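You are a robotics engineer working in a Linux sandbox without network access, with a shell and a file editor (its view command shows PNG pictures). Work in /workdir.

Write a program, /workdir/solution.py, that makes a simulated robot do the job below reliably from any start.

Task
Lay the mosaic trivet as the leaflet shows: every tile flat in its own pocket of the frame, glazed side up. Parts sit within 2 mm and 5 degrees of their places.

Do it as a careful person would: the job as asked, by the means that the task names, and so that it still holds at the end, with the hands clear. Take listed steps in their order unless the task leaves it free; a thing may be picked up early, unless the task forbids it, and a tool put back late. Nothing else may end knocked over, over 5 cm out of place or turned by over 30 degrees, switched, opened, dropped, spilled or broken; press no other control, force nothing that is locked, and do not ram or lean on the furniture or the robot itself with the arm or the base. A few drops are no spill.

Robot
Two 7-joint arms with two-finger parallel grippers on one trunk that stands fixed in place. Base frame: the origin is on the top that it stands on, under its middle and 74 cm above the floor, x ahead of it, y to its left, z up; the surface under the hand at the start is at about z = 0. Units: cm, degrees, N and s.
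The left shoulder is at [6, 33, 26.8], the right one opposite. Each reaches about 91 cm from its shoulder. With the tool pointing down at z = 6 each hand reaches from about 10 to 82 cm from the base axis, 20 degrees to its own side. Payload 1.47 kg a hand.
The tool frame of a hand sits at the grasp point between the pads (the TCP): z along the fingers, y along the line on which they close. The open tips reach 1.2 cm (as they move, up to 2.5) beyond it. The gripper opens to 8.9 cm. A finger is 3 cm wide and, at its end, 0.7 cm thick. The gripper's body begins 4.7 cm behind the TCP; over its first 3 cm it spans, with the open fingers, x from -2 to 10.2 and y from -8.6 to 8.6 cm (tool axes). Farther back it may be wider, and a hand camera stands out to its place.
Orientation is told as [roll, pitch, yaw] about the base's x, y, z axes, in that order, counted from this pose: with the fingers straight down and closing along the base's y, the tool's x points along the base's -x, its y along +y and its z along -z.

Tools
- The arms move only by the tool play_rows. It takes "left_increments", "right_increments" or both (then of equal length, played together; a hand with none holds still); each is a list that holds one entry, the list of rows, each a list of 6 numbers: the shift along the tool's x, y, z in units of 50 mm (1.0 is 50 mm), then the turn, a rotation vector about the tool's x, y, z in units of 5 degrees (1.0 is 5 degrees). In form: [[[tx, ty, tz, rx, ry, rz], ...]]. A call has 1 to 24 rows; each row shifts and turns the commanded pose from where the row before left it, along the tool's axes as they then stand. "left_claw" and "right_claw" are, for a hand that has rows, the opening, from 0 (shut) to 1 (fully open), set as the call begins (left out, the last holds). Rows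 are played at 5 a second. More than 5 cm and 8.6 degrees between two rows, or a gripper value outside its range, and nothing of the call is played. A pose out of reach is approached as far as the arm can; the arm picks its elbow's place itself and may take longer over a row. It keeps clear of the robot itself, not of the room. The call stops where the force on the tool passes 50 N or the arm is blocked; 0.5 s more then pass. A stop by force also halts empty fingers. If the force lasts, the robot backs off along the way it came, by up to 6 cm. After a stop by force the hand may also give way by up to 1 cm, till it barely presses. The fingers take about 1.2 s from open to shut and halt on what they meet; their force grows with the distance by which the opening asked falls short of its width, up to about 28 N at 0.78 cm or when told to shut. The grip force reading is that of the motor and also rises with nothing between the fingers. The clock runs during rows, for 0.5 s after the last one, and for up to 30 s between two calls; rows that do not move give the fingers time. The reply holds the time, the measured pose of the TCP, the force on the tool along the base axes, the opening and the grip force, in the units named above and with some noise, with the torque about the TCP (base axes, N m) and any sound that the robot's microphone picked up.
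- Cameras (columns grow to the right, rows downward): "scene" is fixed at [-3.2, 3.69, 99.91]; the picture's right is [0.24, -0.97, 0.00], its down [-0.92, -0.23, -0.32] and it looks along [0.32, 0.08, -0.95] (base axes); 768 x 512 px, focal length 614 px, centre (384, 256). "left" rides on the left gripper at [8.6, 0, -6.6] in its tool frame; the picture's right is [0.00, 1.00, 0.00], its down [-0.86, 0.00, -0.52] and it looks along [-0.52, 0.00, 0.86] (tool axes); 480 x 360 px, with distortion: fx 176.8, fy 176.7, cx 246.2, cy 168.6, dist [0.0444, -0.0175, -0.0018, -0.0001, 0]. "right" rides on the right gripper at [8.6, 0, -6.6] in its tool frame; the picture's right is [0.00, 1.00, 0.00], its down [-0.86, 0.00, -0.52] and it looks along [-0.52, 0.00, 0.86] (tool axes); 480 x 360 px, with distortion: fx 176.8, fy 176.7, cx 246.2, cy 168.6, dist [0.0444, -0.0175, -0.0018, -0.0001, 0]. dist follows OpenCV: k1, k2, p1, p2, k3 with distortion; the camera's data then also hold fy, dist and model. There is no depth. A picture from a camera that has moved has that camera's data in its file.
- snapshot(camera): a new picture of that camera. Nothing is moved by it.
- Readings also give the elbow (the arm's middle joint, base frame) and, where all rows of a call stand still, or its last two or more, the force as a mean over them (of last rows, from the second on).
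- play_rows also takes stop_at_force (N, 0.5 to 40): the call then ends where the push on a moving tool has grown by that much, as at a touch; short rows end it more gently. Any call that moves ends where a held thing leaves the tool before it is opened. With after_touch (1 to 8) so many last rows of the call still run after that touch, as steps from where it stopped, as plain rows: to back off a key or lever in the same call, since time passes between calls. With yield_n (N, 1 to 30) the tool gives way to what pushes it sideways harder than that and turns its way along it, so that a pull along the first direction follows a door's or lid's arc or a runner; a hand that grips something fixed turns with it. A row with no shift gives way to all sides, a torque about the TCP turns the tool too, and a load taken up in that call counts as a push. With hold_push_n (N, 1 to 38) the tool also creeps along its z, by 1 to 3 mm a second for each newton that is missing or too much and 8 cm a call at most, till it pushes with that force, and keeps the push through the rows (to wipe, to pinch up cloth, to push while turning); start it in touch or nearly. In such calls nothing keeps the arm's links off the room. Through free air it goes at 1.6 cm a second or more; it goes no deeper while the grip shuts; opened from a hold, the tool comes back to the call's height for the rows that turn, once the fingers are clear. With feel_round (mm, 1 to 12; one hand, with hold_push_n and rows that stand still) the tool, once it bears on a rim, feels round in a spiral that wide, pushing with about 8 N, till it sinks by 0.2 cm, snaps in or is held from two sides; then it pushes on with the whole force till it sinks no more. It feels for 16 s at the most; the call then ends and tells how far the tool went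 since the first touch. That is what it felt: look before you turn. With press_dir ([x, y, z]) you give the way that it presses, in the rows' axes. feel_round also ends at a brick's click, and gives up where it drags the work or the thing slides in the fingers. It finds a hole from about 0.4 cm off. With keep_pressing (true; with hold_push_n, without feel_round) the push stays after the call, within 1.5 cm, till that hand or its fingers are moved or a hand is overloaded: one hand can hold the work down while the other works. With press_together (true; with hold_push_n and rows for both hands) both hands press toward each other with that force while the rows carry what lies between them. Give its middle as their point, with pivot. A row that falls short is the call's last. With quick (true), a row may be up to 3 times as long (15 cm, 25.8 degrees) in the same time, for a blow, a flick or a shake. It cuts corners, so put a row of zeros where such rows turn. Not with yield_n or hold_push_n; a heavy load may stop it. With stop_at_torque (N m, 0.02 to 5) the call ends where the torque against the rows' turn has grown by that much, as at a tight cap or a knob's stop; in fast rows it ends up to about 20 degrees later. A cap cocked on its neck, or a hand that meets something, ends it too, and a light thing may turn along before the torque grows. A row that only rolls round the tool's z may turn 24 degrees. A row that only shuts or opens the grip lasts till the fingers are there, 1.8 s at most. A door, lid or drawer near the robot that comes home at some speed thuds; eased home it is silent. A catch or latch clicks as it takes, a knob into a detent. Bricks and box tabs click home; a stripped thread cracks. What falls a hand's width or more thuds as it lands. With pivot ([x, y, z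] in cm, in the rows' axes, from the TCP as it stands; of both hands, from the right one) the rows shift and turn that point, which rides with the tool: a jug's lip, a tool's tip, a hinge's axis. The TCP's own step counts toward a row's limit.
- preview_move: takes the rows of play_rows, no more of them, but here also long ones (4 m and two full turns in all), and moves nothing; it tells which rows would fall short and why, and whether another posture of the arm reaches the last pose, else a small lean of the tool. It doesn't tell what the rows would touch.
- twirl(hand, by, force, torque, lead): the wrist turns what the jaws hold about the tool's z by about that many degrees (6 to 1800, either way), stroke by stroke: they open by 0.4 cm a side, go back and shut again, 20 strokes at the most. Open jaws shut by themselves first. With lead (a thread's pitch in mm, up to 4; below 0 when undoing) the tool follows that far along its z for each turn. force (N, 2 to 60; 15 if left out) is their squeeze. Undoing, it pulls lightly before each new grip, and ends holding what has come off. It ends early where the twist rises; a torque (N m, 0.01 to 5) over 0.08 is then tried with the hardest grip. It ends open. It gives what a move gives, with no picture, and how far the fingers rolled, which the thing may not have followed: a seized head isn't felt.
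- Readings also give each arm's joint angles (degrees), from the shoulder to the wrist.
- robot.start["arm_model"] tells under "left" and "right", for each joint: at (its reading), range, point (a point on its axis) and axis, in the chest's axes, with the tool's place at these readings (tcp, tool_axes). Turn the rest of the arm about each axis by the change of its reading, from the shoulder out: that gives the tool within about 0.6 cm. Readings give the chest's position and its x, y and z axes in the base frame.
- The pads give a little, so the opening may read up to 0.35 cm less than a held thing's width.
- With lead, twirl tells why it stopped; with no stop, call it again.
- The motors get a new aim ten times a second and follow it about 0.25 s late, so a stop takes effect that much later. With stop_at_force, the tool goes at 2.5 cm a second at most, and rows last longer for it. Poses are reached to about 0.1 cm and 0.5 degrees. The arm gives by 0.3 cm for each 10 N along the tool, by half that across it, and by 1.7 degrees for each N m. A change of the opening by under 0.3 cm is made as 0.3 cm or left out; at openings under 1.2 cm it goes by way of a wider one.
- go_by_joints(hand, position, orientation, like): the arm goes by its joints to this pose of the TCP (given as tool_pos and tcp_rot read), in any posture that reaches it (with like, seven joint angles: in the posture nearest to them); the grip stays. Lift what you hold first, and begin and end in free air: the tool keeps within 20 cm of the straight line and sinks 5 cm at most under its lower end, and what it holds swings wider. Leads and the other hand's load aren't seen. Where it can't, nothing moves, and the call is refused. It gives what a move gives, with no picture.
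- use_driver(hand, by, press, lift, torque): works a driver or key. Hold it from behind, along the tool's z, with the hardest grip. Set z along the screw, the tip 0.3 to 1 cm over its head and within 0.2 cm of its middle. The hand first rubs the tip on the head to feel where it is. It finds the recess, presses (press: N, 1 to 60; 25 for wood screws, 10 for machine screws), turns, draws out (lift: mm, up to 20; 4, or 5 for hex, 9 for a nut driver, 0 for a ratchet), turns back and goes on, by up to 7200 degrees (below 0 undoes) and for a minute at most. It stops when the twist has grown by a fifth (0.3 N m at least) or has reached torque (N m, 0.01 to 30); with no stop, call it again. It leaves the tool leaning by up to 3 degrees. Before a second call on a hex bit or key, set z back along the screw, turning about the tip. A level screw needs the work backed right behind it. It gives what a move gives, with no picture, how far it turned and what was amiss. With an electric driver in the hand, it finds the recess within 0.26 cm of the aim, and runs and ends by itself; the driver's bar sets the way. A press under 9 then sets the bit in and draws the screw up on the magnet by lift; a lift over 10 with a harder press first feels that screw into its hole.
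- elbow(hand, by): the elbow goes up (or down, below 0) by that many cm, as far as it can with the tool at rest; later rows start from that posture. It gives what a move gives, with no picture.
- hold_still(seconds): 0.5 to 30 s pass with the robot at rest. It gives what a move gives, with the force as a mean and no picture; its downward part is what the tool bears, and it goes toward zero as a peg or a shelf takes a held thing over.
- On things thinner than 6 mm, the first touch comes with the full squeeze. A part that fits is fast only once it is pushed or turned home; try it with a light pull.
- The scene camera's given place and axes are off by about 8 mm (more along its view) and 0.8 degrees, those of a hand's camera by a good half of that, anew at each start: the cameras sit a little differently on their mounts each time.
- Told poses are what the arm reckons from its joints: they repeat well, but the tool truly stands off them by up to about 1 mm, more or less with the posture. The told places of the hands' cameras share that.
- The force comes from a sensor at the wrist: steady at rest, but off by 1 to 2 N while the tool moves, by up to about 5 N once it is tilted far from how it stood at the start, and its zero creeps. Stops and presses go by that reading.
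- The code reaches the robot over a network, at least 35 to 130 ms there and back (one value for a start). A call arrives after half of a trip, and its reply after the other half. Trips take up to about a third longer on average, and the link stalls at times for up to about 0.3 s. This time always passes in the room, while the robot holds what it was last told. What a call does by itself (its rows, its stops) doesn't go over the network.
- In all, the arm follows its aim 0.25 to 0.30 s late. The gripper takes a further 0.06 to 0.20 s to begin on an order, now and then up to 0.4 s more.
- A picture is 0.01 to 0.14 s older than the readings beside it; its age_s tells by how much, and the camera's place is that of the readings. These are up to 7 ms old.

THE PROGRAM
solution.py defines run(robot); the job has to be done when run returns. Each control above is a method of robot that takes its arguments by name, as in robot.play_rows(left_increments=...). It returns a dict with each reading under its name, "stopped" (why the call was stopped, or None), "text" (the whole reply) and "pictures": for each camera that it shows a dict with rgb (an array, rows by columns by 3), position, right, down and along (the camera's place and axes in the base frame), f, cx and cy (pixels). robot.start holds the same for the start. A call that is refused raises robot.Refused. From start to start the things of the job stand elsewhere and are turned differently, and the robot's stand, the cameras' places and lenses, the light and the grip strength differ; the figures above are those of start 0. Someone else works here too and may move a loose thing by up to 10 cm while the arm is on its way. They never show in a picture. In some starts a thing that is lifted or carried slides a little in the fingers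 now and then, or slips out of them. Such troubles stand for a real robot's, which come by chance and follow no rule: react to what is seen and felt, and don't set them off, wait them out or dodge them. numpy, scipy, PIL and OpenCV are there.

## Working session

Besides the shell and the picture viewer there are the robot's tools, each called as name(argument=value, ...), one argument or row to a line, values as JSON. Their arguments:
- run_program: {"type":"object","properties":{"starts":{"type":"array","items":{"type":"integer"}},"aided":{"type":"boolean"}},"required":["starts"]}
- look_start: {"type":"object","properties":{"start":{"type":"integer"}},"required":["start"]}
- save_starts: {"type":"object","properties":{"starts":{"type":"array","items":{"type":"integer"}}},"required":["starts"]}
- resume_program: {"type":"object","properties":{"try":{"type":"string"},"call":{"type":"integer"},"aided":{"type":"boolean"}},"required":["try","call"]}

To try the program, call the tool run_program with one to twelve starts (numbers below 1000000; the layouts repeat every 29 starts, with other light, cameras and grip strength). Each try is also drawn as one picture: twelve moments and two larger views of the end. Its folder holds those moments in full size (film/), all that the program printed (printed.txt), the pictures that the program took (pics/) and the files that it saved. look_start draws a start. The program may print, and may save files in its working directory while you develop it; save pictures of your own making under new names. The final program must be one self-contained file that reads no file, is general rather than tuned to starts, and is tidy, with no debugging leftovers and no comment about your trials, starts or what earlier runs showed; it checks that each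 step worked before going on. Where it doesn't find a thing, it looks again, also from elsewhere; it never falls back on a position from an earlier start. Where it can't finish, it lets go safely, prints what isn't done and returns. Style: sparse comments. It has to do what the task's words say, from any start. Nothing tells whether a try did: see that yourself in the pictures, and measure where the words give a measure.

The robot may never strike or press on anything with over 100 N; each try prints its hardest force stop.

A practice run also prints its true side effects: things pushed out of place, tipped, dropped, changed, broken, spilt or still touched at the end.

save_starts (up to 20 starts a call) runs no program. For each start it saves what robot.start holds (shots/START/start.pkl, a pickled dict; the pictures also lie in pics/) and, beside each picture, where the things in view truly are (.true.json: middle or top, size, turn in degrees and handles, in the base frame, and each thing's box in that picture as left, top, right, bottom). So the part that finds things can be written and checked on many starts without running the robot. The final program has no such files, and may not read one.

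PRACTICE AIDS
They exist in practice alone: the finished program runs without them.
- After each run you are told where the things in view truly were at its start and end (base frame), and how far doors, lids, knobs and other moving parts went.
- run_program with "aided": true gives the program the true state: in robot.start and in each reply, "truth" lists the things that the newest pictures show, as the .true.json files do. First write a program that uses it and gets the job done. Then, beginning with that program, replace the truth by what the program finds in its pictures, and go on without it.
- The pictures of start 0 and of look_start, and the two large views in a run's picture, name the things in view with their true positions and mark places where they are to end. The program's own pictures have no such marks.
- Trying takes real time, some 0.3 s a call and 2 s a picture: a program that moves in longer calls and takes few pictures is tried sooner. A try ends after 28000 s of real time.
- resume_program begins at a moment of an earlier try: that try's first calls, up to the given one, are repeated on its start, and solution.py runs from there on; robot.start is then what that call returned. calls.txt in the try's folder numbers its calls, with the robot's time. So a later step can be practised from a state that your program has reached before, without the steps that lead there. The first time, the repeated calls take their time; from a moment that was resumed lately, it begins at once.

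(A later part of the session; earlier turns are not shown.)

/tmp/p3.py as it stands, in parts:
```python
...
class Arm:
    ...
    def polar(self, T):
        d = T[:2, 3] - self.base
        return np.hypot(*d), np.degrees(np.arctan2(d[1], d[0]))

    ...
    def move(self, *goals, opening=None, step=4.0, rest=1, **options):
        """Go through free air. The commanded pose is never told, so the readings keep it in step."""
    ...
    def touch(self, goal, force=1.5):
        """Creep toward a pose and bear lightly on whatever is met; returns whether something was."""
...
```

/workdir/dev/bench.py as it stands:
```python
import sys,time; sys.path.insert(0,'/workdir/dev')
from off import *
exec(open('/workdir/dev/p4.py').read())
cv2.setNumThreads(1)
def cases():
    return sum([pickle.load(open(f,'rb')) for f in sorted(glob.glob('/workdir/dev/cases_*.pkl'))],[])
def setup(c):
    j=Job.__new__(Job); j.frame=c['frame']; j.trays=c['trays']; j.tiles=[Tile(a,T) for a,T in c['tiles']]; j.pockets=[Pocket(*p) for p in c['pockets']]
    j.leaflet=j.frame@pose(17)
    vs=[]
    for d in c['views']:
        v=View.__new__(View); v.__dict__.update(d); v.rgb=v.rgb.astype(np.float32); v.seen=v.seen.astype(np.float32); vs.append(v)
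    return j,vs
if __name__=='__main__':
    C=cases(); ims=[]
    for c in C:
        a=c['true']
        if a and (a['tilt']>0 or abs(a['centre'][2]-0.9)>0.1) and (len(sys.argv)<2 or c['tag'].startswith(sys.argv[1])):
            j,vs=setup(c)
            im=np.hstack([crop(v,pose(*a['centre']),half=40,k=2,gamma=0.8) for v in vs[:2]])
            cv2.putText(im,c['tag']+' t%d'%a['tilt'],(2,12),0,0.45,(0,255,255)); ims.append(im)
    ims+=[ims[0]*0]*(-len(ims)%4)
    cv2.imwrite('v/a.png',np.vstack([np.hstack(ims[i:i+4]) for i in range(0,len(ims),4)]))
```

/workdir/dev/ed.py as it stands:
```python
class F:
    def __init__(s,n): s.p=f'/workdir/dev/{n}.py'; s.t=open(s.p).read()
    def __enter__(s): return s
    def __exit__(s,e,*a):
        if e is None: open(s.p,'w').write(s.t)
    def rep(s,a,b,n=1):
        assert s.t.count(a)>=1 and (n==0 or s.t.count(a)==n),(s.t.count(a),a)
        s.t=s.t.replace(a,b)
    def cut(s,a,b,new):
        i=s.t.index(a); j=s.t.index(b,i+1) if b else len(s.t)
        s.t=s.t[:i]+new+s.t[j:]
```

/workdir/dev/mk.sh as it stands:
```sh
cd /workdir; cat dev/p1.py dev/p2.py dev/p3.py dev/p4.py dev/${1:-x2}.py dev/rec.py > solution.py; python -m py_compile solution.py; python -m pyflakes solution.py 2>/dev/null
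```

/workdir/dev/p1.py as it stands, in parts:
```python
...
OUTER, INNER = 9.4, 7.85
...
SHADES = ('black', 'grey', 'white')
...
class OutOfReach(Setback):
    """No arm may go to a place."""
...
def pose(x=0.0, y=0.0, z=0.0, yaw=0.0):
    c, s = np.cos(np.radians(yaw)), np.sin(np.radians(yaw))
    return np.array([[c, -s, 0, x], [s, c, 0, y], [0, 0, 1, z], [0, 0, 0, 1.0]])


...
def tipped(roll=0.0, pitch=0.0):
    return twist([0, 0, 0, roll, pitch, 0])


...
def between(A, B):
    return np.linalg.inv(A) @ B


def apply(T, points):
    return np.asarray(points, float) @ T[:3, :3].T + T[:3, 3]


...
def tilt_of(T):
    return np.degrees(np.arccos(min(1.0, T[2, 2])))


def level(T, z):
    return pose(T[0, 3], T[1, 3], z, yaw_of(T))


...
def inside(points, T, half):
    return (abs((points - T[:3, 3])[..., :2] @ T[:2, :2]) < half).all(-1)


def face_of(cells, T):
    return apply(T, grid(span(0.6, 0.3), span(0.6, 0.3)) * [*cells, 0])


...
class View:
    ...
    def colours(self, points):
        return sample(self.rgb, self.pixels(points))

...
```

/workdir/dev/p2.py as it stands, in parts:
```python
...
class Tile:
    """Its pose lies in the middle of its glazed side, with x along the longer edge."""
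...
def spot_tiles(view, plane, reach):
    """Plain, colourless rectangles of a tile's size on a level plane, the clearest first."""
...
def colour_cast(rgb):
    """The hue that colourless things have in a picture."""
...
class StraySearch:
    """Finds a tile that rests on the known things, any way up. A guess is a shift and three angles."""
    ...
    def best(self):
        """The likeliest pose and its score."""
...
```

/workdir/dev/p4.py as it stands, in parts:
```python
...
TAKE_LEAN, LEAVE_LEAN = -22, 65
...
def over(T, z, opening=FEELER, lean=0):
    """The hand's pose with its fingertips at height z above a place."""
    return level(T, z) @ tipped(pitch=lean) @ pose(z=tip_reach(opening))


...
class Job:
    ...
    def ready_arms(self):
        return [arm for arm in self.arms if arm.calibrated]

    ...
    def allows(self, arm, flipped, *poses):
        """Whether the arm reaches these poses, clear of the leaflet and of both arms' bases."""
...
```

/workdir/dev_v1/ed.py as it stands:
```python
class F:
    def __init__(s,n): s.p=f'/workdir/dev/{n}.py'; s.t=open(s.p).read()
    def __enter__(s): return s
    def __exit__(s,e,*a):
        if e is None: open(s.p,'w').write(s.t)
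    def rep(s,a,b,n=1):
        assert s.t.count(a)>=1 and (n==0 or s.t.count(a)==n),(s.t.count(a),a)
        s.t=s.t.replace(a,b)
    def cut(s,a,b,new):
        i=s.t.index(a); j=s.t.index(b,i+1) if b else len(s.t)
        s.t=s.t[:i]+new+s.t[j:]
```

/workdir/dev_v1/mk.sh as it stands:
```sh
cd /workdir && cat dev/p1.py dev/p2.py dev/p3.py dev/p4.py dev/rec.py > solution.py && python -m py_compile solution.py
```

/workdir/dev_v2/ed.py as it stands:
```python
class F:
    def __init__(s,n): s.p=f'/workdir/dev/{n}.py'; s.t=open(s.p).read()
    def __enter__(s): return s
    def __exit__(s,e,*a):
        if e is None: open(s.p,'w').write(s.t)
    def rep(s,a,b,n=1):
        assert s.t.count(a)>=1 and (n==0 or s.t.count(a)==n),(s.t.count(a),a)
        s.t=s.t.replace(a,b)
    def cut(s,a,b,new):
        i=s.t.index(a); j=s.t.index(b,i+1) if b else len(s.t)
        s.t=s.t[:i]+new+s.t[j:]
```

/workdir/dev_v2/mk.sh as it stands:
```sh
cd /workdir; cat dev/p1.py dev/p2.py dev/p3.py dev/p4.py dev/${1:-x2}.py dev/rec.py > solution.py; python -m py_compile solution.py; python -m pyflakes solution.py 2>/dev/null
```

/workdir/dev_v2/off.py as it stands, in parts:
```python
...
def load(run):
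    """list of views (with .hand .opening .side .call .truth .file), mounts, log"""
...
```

```bash
cd /workdir && python - <<'E'
import sys; sys.path.insert(0,'dev')
from ed import F
with F('p1') as f: f.rep("(158, 140, 106)","(185, 170, 136)")
with F('p2') as f: f.rep("[(0, 0), (20, 20), (50, 25), (100, 10)]","[(0, 0), (20, 20), (50, 25), (100, 10), (10, 100)]"); f.rep("4000 * self.reach","5000 * self.reach")
E
cat > dev/b3.py <<'E'
from bench import *
from multiprocessing import Pool
def one(c):
    j,vs=setup(c); a=c['true'] or dict(name='o '+('grey' if '/1' in c['tag'] else 'black'),centre=[*c['P'][:2,3],2.9],tilt=-90)
    T,s=StraySearch(vs,Tile(c['cells'],c['P'],a['name'].split()[1]),7,j.relief,[]).best()
    e=np.linalg.norm(apply(T,(0,0,-.5))-a['centre'])
    return '%s %s %s | %.2f e%.1f t%d %s'%(c['tag'],a['name'][0]+a['name'].split()[1][0], a['tilt'],s,e,tilt_of(T),('glaze in' if T[1,2]*(c['frame'][1,3]-T[1,3])>0 else 'back in')*(abs(a['tilt'])==90))
if __name__=='__main__':
    C=[c for c in cases() if c['tag'].startswith('24') and (not c['true'] or c['true']['tilt']>0) or c['tag'] in ('21/43:151','21/43:313','21/45:182','21/47:120','21/44:176','21/42:746','21/42:628','21/46:536','18/3:189')]
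    with Pool(2) as p: print('\n'.join(p.map(one,C,1)))
E
cat > dev/warm.py <<'E'
from bench import *
from multiprocessing import Pool
def one(run):
    views,mounts,log=load(run); out=[]
    for side in ('left','right'):
        for v in [v for v in views if 19.5<v.hand[2,3]<22.5 and v.side==side][:1]+[v for v in views if 19.5<v.hand[2,3]<22.5 and v.side==side][-1:]:
            k=colour_cast(v.rgb); w={}
            for t in spot_tiles(v,level(v.hand,1.4)@pose(3),14):
                c=np.median(v.colours(face_of(t.cells,t.pose)),0)/k+12; w.setdefault(t.shade,[]).append(np.log(c[0]/c[2]))
            out.append([max(w.get(s,[-1])) for s in SHADES])
    return np.max(out,0)
if __name__=='__main__':
    runs=[os.path.basename(d) for d in sorted(glob.glob('/workdir/runs/02[012]_*')+glob.glob('/workdir/runs/018_*'))]
    with Pool(2) as p: R=np.array(p.map(one,runs,1))
    print(np.sort(R,0)[-8:].T)
E
cd dev; OMP_NUM_THREADS=1 python b3.py | paste - -
```

```text
18/3:189 sg 0 | 0.77 e0.2 t0 	21/42:628 ow 12 | 0.79 e0.1 t9 
21/42:746 ow 0 | 0.80 e0.2 t3 	21/43:151 sg 90 | 0.41 e0.3 t73 glaze in
21/43:313 sg 90 | 0.64 e0.2 t85 back in	21/44:176 sw 44 | 0.53 e0.3 t70 
21/45:182 sg 90 | 0.65 e0.1 t90 back in	21/46:536 ow 0 | 0.76 e0.1 t0 
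21/47:120 sg 180 | 0.79 e0.7 t179 	24/12:92 sb 90 | 0.62 e0.1 t91 glaze in
24/12:113 sb 180 | 0.95 e0.1 t179 	24/12:134 sb 90 | 0.65 e0.1 t91 back in
24/12:185 og 90 | 0.35 e0.1 t89 glaze in	24/12:206 og 180 | 1.02 e0.1 t179 
24/12:225 og 90 | 0.66 e0.0 t87 back in	24/18:82 og -90 | 0.68 e1.3 t91 glaze in
24/18:102 og -90 | 0.85 e2.0 t179 back in	24/18:170 og 90 | 0.40 e0.2 t88 glaze in
24/18:189 og 180 | 0.94 e0.1 t179 	24/18:208 og 90 | 0.67 e0.2 t90 back in
24/2:101 sb 90 | 0.66 e0.1 t88 glaze in	24/2:123 sb 180 | 0.95 e0.0 t179 
24/2:144 sb 90 | 0.66 e0.1 t89 back in	24/2:196 ob 90 | 0.34 e0.1 t89 back in
24/2:214 ob 180 | 0.94 e0.1 t178 	24/2:233 ob 90 | 0.54 e0.2 t91 back in
24/2:280 lw 90 | 0.58 e0.1 t89 glaze in	24/2:302 lw 180 | 0.95 e0.0 t179 
24/2:322 lw 90 | 0.59 e0.1 t89 back in	24/28:80 ob -90 | 0.78 e2.0 t0 glaze in
24/28:104 ob -90 | 0.79 e2.1 t0 back in	24/28:178 ob 90 | 0.60 e0.2 t89 glaze in
24/28:219 ob 90 | 0.25 e0.1 t89 glaze in	24/28:268 lw 90 | 0.55 e0.1 t90 glaze in
24/28:288 lw 180 | 0.92 e0.1 t179 	24/28:306 lw 90 | 0.51 e0.1 t89 back in
24/28:326 lw 180 | 0.95 e0.1 t179 	24/28:344 lw 90 | 0.53 e0.1 t89 back in
24/28:364 lw 180 | 0.95 e0.0 t179 	
```

```bash
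cd /workdir/dev; time OMP_NUM_THREADS=1 python warm.py
```

```text
[[0.124 0.128 0.128 0.13  0.131 0.132 0.139 0.146]
 [0.061 0.062 0.063 0.064 0.064 0.069 0.07  0.08 ]
 [0.091 0.092 0.093 0.095 0.1   0.107 0.112 0.118]]
real	1m13.458s
user	1m48.579s
sys	0m8.464s
```

```bash
cd /workdir && python - <<'E'
import sys; sys.path.insert(0,'dev')
from ed import F
with F('p2') as f:
    f.rep("standing = abs(axes[..., 2]) @ self.half / self.half[1]","standing = np.minimum(abs(axes[..., 2]) @ self.half / self.half[1], 1.1)")
    f.rep('''class StraySearch:''','''def shows_back(view, tile):
    """The bare back is warmer in hue than any glaze."""
    red, _, blue = np.median(view.colours(face_of(tile.cells, tile.pose)), 0) / view.cast + 40
    return red > 1.185 * blue


class StraySearch:''')
    f.cut("def colour_cast(","def shows_back(","")
    f.rep("colour_cast(view.rgb)","view.cast")
with F('p1') as f:
    f.rep("from itertools import","from functools import cached_property\nfrom itertools import")
    f.rep('''    def pixels(self, points, camera=None):''','''    @cached_property
    def cast(self):
        """The hue that colourless things have in this picture."""
        tone = np.log(self.rgb[(self.rgb.min(2) > 50) & (self.rgb.max(2) < 235)])
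        chroma, cast = tone - tone.mean(1, keepdims=True), np.zeros(3)
        for within in (0.25, 0.18, 0.12, 0.08):
            cast = np.median(np.vstack([cast, chroma[np.linalg.norm(chroma - cast, axis=1) < within]]), 0)
        return np.exp(cast)

    def pixels(self, points, camera=None):''')
with F('p4') as f:
    f.rep("if not behind and not inside(middle, self.frame, OUTER + 0.5):","if not (behind or inside(middle, self.frame, OUTER + 0.5) or shows_back(view, tile)):")
    f.rep("shared = all(26 < a.polar(H)[0] < 64 for a in self.arms)","shared = 2 * all(28 < a.polar(H)[0] for a in self.arms) + all(a.polar(H)[0] < 64 for a in self.arms)")
    f.rep("+ 0.3 * upended * between(H, tile.pose)[0, 2] + abs","+ upended * (0.3 * between(H, tile.pose)[0, 2] - 0.03 * width) + abs")
    f.cut("    def relocate(","        print('RELOCATE'",'''    def holds(self, tile):
        """The grasps that an arm can reach: (fingertips' pose, hand's pose, width, whether to roll the tile)."""
        tilt, grasps = tilt_of(tile.pose), self.grasps(tile)
        for tips, width, hold in grasps[:12 * (tilt > 55)]:
            H = over(tips, tips[2, 3], width, TAKE_LEAN * (tilt > 160 and hold > 0.65))
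            rolled = tilt_of(tipped(pitch=LEAVE_LEAN) @ between(H, tile.pose))
            if rolled < min(105, tilt - 30) and any(self.allows(arm, False, H) for arm in self.ready_arms()):
                yield tips, H, width, True
        for tips, width, _ in grasps:
            H = over(tips, tips[2, 3], width)
            if any(self.allows(*way, H) for way in product(self.ready_arms(), (True, False))):
                yield tips, H, width, False
        raise OutOfReach('no arm reaches the tile')

    def relocate(self, tile):
        """Take a tile to a tray; if it is upended, the hand leans so as to roll it by a quarter turn."""
        tips, H, width, rolls = next(self.holds(tile))
''')
    f.rep("""        self.arm.touch(H, 2)
""","""        if self.arm.touch(H, 2):
            self.arm.move(pose(z=0.15) @ self.arm.aim)
""")
    f.rep("""        arm.move(over(arm.aim, height), step=0.5)
""","""        arm.move(pose(z=0.4) @ arm.aim, over(arm.aim, height), step=0.5)
""")
E
bash dev/mk.sh x4
```

```text
(no output)
```

run_program(
  starts=[43,45,46,47,48,49],
  aided=true,
)

```text
start 43: the program ran to its end; ended at 1456 s after 577 calls; force stops 0; side effects: none; picture: runs/025_start43/film.png
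truly, at the start (base frame, cm): trivet frame middle [31.0, 5.0, 1.1], turned -90.0 degrees; large black tile middle [37.7, 38.7, 0.9], turned -4.0 degrees; large white tile middle [38.6, -13.2, 0.9], turned -87.0 degrees; large grey tile middle [22.3, 23.3, 0.9], turned -88.0 degrees; large black tile middle [22.8, -28.1, 0.9], turned 5.0 degrees; oblong white tile middle [37.7, 23.3, 0.9], turned -84.0 degrees; oblong black tile middle [38.2, -28.5, 0.9], turned -98.0 degrees; oblong white tile middle [31.4, 28.3, 0.9], turned -169.0 degrees; oblong black tile middle [33.5, -22.3, 0.9], turned 19.0 degrees; oblong white tile middle [22.1, 40.8, 0.9], turned 62.0 degrees; oblong grey tile middle [23.2, -12.7, 0.9], turned -9.0 degrees; small grey tile middle [37.7, 31.0, 0.9], turned -83.0 degrees; small grey tile middle [40.4, -19.0, 0.9], turned 106.0 degrees; small white tile middle [30.0, 38.7, 0.9], turned -5.0 degrees; small grey tile middle [30.9, -12.9, 0.9], turned -98.0 degrees; small black tile middle [30.0, 23.3, 0.9], turned -86.0 degrees
truly, at the end (base frame, cm): trivet frame middle [30.9, 4.9, 1.1], turned -89.0 degrees; large black tile middle [24.3, -0.3, 2.0], turned 1.0 degrees; large white tile middle [32.1, -0.2, 2.0], turned 1.0 degrees; large grey tile middle [26.8, 7.5, 2.0], turned -89.0 degrees; large black tile middle [34.6, 10.2, 2.0], turned 91.0 degrees; oblong white tile middle [29.4, 11.4, 2.0], turned 1.0 degrees; oblong black tile middle [30.7, 4.9, 2.0], turned -89.0 degrees; oblong white tile middle [34.6, 6.2, 2.0], turned -179.0 degrees; oblong black tile middle [36.0, 2.4, 2.0], turned 91.0 degrees; oblong white tile middle [24.3, 3.5, 2.0], turned 1.0 degrees; oblong grey tile middle [22.9, 10.0, 2.0], turned 91.0 degrees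; small grey tile middle [28.3, -1.6, 2.0], turned 1.0 degrees; small grey tile middle [36.0, -1.5, 2.0], turned 92.0 degrees; small white tile middle [23.0, 6.1, 2.0], turned -89.0 degrees; small grey tile middle [28.1, 3.6, 2.0], turned -89.0 degrees; small black tile middle [25.5, 11.4, 2.0], turned -89.0 degrees
[577] The mosaic is laid.

start 45: the program ran to its end; ended at 1876 s after 706 calls; force stops 0; side effects: none; picture: runs/025_start45/film.png
truly, at the start (base frame, cm): trivet frame middle [36.0, 15.0, 1.1], turned -90.0 degrees; large black tile middle [40.2, 50.8, 0.9], turned -89.0 degrees; large white tile middle [43.5, -4.0, 0.9], turned -88.0 degrees; large grey tile middle [27.3, 33.3, 0.9], turned -88.0 degrees; large black tile middle [29.0, -17.2, 0.9], turned 60.0 degrees; oblong white tile middle [42.7, 33.3, 0.9], turned -84.0 degrees; oblong black tile middle [45.3, -20.6, 0.9], turned -116.0 degrees; oblong white tile middle [37.8, 41.1, 0.9], turned -72.0 degrees; oblong black tile middle [36.9, -13.9, 0.9], turned -37.0 degrees; oblong white tile middle [25.8, 48.5, 0.9], turned -103.0 degrees; oblong grey tile middle [28.1, -3.3, 0.9], turned -9.0 degrees; small grey tile middle [32.0, 42.4, 0.9], turned 98.0 degrees; small grey tile middle [43.1, -11.7, 0.9], turned -90.0 degrees; small white tile middle [32.6, 51.0, 0.9], turned -53.0 degrees; small grey tile middle [35.8, -3.7, 0.9], turned -99.0 degrees; small black tile middle [35.0, 33.3, 0.9], turned -86.0 degrees
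truly, at the end (base frame, cm): trivet frame middle [30.2, 14.4, 1.1], turned -89.0 degrees; large black tile middle [33.9, 19.7, 2.0], turned -89.0 degrees; large white tile middle [31.4, 9.2, 2.0], turned -179.0 degrees; large grey tile middle [26.1, 16.9, 2.0], turned 1.0 degrees; large black tile middle [23.6, 9.0, 2.0], turned 91.0 degrees; oblong white tile middle [28.6, 20.9, 2.0], turned -179.0 degrees; oblong black tile middle [35.3, 11.8, 2.0], turned -89.0 degrees; oblong white tile middle [23.6, 12.9, 2.0], turned 1.0 degrees; oblong black tile middle [30.0, 14.3, 2.0], turned -89.0 degrees; oblong white tile middle [33.9, 15.7, 2.0], turned -179.0 degrees; oblong grey tile middle [22.1, 19.3, 2.0], turned -89.0 degrees; small grey tile middle [35.4, 7.9, 2.0], turned -179.0 degrees; small grey tile middle [27.5, 7.8, 2.0], turned -179.0 degrees; small white tile middle [22.2, 15.5, 2.0], turned 1.0 degrees; small grey tile middle [27.4, 12.9, 2.0], turned -89.0 degrees; small black tile middle [24.7, 20.7, 2.0], turned 1.0 degrees
[706] The mosaic is laid.

start 46: the program ran to its end; ended at 5473 s after 1823 calls; force stops 0; side effects: none; picture: runs/025_start46/film.png
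truly, at the start (base frame, cm): trivet frame middle [31.0, 20.0, 1.1], turned -90.0 degrees; large black tile middle [37.7, 53.7, 0.9], turned -4.0 degrees; large white tile middle [37.7, 1.7, 0.9], turned -86.0 degrees; large grey tile middle [22.3, 38.3, 0.9], turned -88.0 degrees; large black tile middle [27.0, -15.5, 0.9], turned 119.0 degrees; oblong white tile middle [37.7, 38.3, 0.9], turned -84.0 degrees; oblong black tile middle [20.9, -13.0, 0.9], turned 87.0 degrees; oblong white tile middle [29.0, 46.8, 0.9], turned 141.0 degrees; oblong black tile middle [28.7, -6.0, 0.9], turned -154.0 degrees; oblong white tile middle [22.3, 53.7, 0.9], turned -94.0 degrees; oblong grey tile middle [22.3, 1.7, 0.9], turned -7.0 degrees; small grey tile middle [35.7, 43.6, 0.9], turned 167.0 degrees; small grey tile middle [41.5, -5.1, 0.9], turned -59.0 degrees; small white tile middle [32.1, 56.7, 0.9], turned 175.0 degrees; small grey tile middle [30.0, 1.7, 0.9], turned -97.0 degrees; small black tile middle [30.0, 38.3, 0.9], turned -86.0 degrees
truly, at the end (base frame, cm): trivet frame middle [30.8, 19.7, 1.1], turned -87.0 degrees; large black tile middle [37.6, 53.6, 0.9], turned -5.0 degrees; large white tile middle [37.8, 1.7, 0.9], turned -86.0 degrees; large grey tile middle [22.1, 38.3, 0.9], turned -88.0 degrees; large black tile middle [27.1, -15.5, 0.9], turned 119.0 degrees; oblong white tile middle [24.2, 18.1, 2.0], turned 3.0 degrees; oblong black tile middle [35.9, 17.3, 2.0], turned -87.0 degrees; oblong white tile middle [20.9, 30.3, 0.5], turned 177.0 degrees; oblong black tile middle [30.6, 19.7, 2.0], turned -87.0 degrees; oblong white tile middle [29.0, 26.0, 2.0], turned 3.0 degrees; oblong grey tile middle [22.6, 24.5, 2.0], turned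 93.0 degrees; small grey tile middle [33.2, 18.5, 2.0], turned 93.0 degrees; small grey tile middle [28.0, 18.2, 2.0], turned 93.0 degrees; small white tile middle [22.8, 20.6, 2.0], turned 93.0 degrees; small grey tile middle [28.3, 13.1, 2.0], turned -87.0 degrees; small black tile middle [28.2, 15.6, 2.0], turned -87.0 degrees
[1823] Not done: no arm reaches the place. Tiles still to lay: large black, large grey, large white, oblong white, la

start 47: the program ran to its end; ended at 2731 s after 976 calls; force stops 0; side effects: none; picture: runs/025_start47/film.png
truly, at the start (base frame, cm): trivet frame middle [31.0, 10.0, 1.1], turned -90.0 degrees; large black tile middle [37.7, 43.7, 0.9], turned -4.0 degrees; large white tile middle [37.7, -8.3, 0.9], turned -86.0 degrees; large grey tile middle [22.3, 28.3, 0.9], turned -88.0 degrees; large black tile middle [23.1, -25.3, 0.9], turned 5.0 degrees; oblong white tile middle [37.7, 28.3, 0.9], turned -84.0 degrees; oblong black tile middle [37.4, -26.9, 0.9], turned -10.0 degrees; oblong white tile middle [32.0, 35.0, 0.9], turned 25.0 degrees; oblong black tile middle [30.0, -16.0, 0.9], turned -96.0 degrees; oblong white tile middle [22.3, 43.7, 0.9], turned -94.0 degrees; oblong grey tile middle [22.3, -8.3, 0.9], turned -7.0 degrees; small grey tile middle [37.7, 36.0, 0.9], turned -83.0 degrees; small grey tile middle [40.6, -15.5, 0.9], turned 111.0 degrees; small white tile middle [29.7, 46.5, 0.9], turned -180.0 degrees; small grey tile middle [30.0, -8.3, 0.9], turned -97.0 degrees; small black tile middle [30.0, 28.3, 0.9], turned -86.0 degrees
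truly, at the end (base frame, cm): trivet frame middle [31.0, 10.0, 1.1], turned -90.0 degrees; large black tile middle [24.3, 4.8, 2.0], turned -1.0 degrees; large white tile middle [32.1, 4.8, 2.0], turned -90.0 degrees; large grey tile middle [26.9, 12.6, 2.0], turned 90.0 degrees; large black tile middle [34.7, 15.1, 2.0], turned -90.0 degrees; oblong white tile middle [24.3, 8.7, 2.0], turned 0.0 degrees; oblong black tile middle [36.0, 7.4, 2.0], turned -90.0 degrees; oblong white tile middle [34.7, 11.3, 2.0], turned 0.0 degrees; oblong black tile middle [30.8, 10.0, 2.0], turned -90.0 degrees; oblong white tile middle [29.5, 16.5, 2.0], turned -180.0 degrees; oblong grey tile middle [23.1, 15.2, 2.0], turned -90.0 degrees; small grey tile middle [28.2, 3.4, 2.0], turned 0.0 degrees; small grey tile middle [36.0, 3.5, 2.0], turned 180.0 degrees; small white tile middle [30.8, 13.8, 2.0], turned 89.0 degrees; small grey tile middle [28.2, 8.7, 2.0], turned -90.0 degrees; small black tile middle [25.6, 16.5, 2.0], turned 0.0 degrees
[976] The mosaic is laid.

start 48: the program ran to its end; ended at 2688 s after 979 calls; force stops 0; side effects: none; picture: runs/025_start48/film.png
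truly, at the start (base frame, cm): trivet frame middle [36.0, 15.0, 1.1], turned -90.0 degrees; large black tile middle [41.1, 49.8, 0.9], turned 157.0 degrees; large white tile middle [42.9, -2.2, 0.9], turned -86.0 degrees; large grey tile middle [27.3, 33.3, 0.9], turned -88.0 degrees; large black tile middle [27.3, -17.4, 0.9], turned 6.0 degrees; oblong white tile middle [42.7, 33.3, 0.9], turned -84.0 degrees; oblong black tile middle [44.9, -10.9, 0.9], turned 80.0 degrees; oblong white tile middle [31.2, 48.0, 0.9], turned 89.0 degrees; oblong black tile middle [35.1, -9.8, 0.9], turned -97.0 degrees; oblong white tile middle [27.3, 48.7, 0.9], turned -94.0 degrees; oblong grey tile middle [27.5, -2.0, 0.9], turned -8.0 degrees; small grey tile middle [42.7, 41.0, 0.9], turned -83.0 degrees; small grey tile middle [32.8, -15.3, 0.9], turned 102.0 degrees; small white tile middle [33.8, 37.8, 0.9], turned 57.0 degrees; small grey tile middle [35.2, -2.1, 0.9], turned -97.0 degrees; small black tile middle [35.0, 33.3, 0.9], turned -86.0 degrees
truly, at the end (base frame, cm): trivet frame middle [30.9, 16.4, 1.1], turned -90.0 degrees; large black tile middle [34.7, 21.5, 2.0], turned 180.0 degrees; large white tile middle [32.0, 11.2, 2.0], turned 0.0 degrees; large grey tile middle [26.8, 19.0, 2.0], turned 0.0 degrees; large black tile middle [24.2, 11.2, 2.0], turned 89.0 degrees; oblong white tile middle [34.7, 17.7, 2.0], turned 0.0 degrees; oblong black tile middle [35.9, 13.8, 2.0], turned -90.0 degrees; oblong white tile middle [24.3, 15.1, 2.0], turned 0.0 degrees; oblong black tile middle [30.7, 16.4, 2.0], turned -90.0 degrees; oblong white tile middle [29.5, 22.9, 2.0], turned 180.0 degrees; oblong grey tile middle [22.9, 21.6, 2.0], turned 90.0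 degrees; small grey tile middle [28.1, 15.1, 2.0], turned 0.0 degrees; small grey tile middle [35.9, 9.8, 2.0], turned 180.0 degrees; small white tile middle [23.0, 17.8, 2.0], turned 0.0 degrees; small grey tile middle [28.1, 9.9, 2.0], turned -1.0 degrees; small black tile middle [28.1, 12.5, 2.0], turned -180.0 degrees
[979] The mosaic is laid.

start 49: the program ran to its end; ended at 2831 s after 1011 calls; force stops 0; side effects: none; picture: runs/025_start49/film.png
truly, at the start (base frame, cm): trivet frame middle [31.0, 20.0, 1.1], turned -90.0 degrees; large black tile middle [39.1, 55.0, 0.9], turned 118.0 degrees; large white tile middle [37.7, 1.7, 0.9], turned -86.0 degrees; large grey tile middle [22.3, 38.3, 0.9], turned -88.0 degrees; large black tile middle [23.3, -12.2, 0.9], turned 175.0 degrees; oblong white tile middle [37.7, 38.3, 0.9], turned -84.0 degrees; oblong black tile middle [36.8, -6.4, 0.9], turned 77.0 degrees; oblong white tile middle [30.0, 46.0, 0.9], turned -3.0 degrees; oblong black tile middle [31.0, -7.1, 0.9], turned -176.0 degrees; oblong white tile middle [23.7, 50.8, 0.9], turned -6.0 degrees; oblong grey tile middle [22.3, 1.7, 0.9], turned -7.0 degrees; small grey tile middle [26.4, 57.3, 0.9], turned 17.0 degrees; small grey tile middle [41.7, -5.2, 0.9], turned -78.0 degrees; small white tile middle [31.2, 52.0, 0.9], turned 42.0 degrees; small grey tile middle [30.0, 1.7, 0.9], turned -97.0 degrees; small black tile middle [30.0, 38.3, 0.9], turned -86.0 degrees
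truly, at the end (base frame, cm): trivet frame middle [31.0, 20.0, 1.1], turned -90.0 degrees; large black tile middle [34.7, 25.2, 2.0], turned 90.0 degrees; large white tile middle [32.1, 14.8, 2.0], turned 90.0 degrees; large grey tile middle [26.9, 22.6, 2.0], turned 0.0 degrees; large black tile middle [24.3, 14.8, 2.0], turned -90.0 degrees; oblong white tile middle [34.7, 21.3, 2.0], turned 0.0 degrees; oblong black tile middle [30.8, 20.0, 2.0], turned 90.0 degrees; oblong white tile middle [29.5, 26.5, 2.0], turned 0.0 degrees; oblong black tile middle [36.0, 17.4, 2.0], turned 90.0 degrees; oblong white tile middle [24.3, 18.7, 2.0], turned 0.0 degrees; oblong grey tile middle [23.0, 25.2, 2.0], turned -90.0 degrees; small grey tile middle [28.2, 13.5, 2.0], turned 90.0 degrees; small grey tile middle [28.2, 18.7, 2.0], turned 0.0 degrees; small white tile middle [23.0, 21.3, 2.0], turned 90.0 degrees; small grey tile middle [36.0, 13.5, 2.0], turned 0.0 degrees; small black tile middle [28.2, 16.1, 2.0], turned -90.0 degrees
[1011] The mosaic is laid.
```

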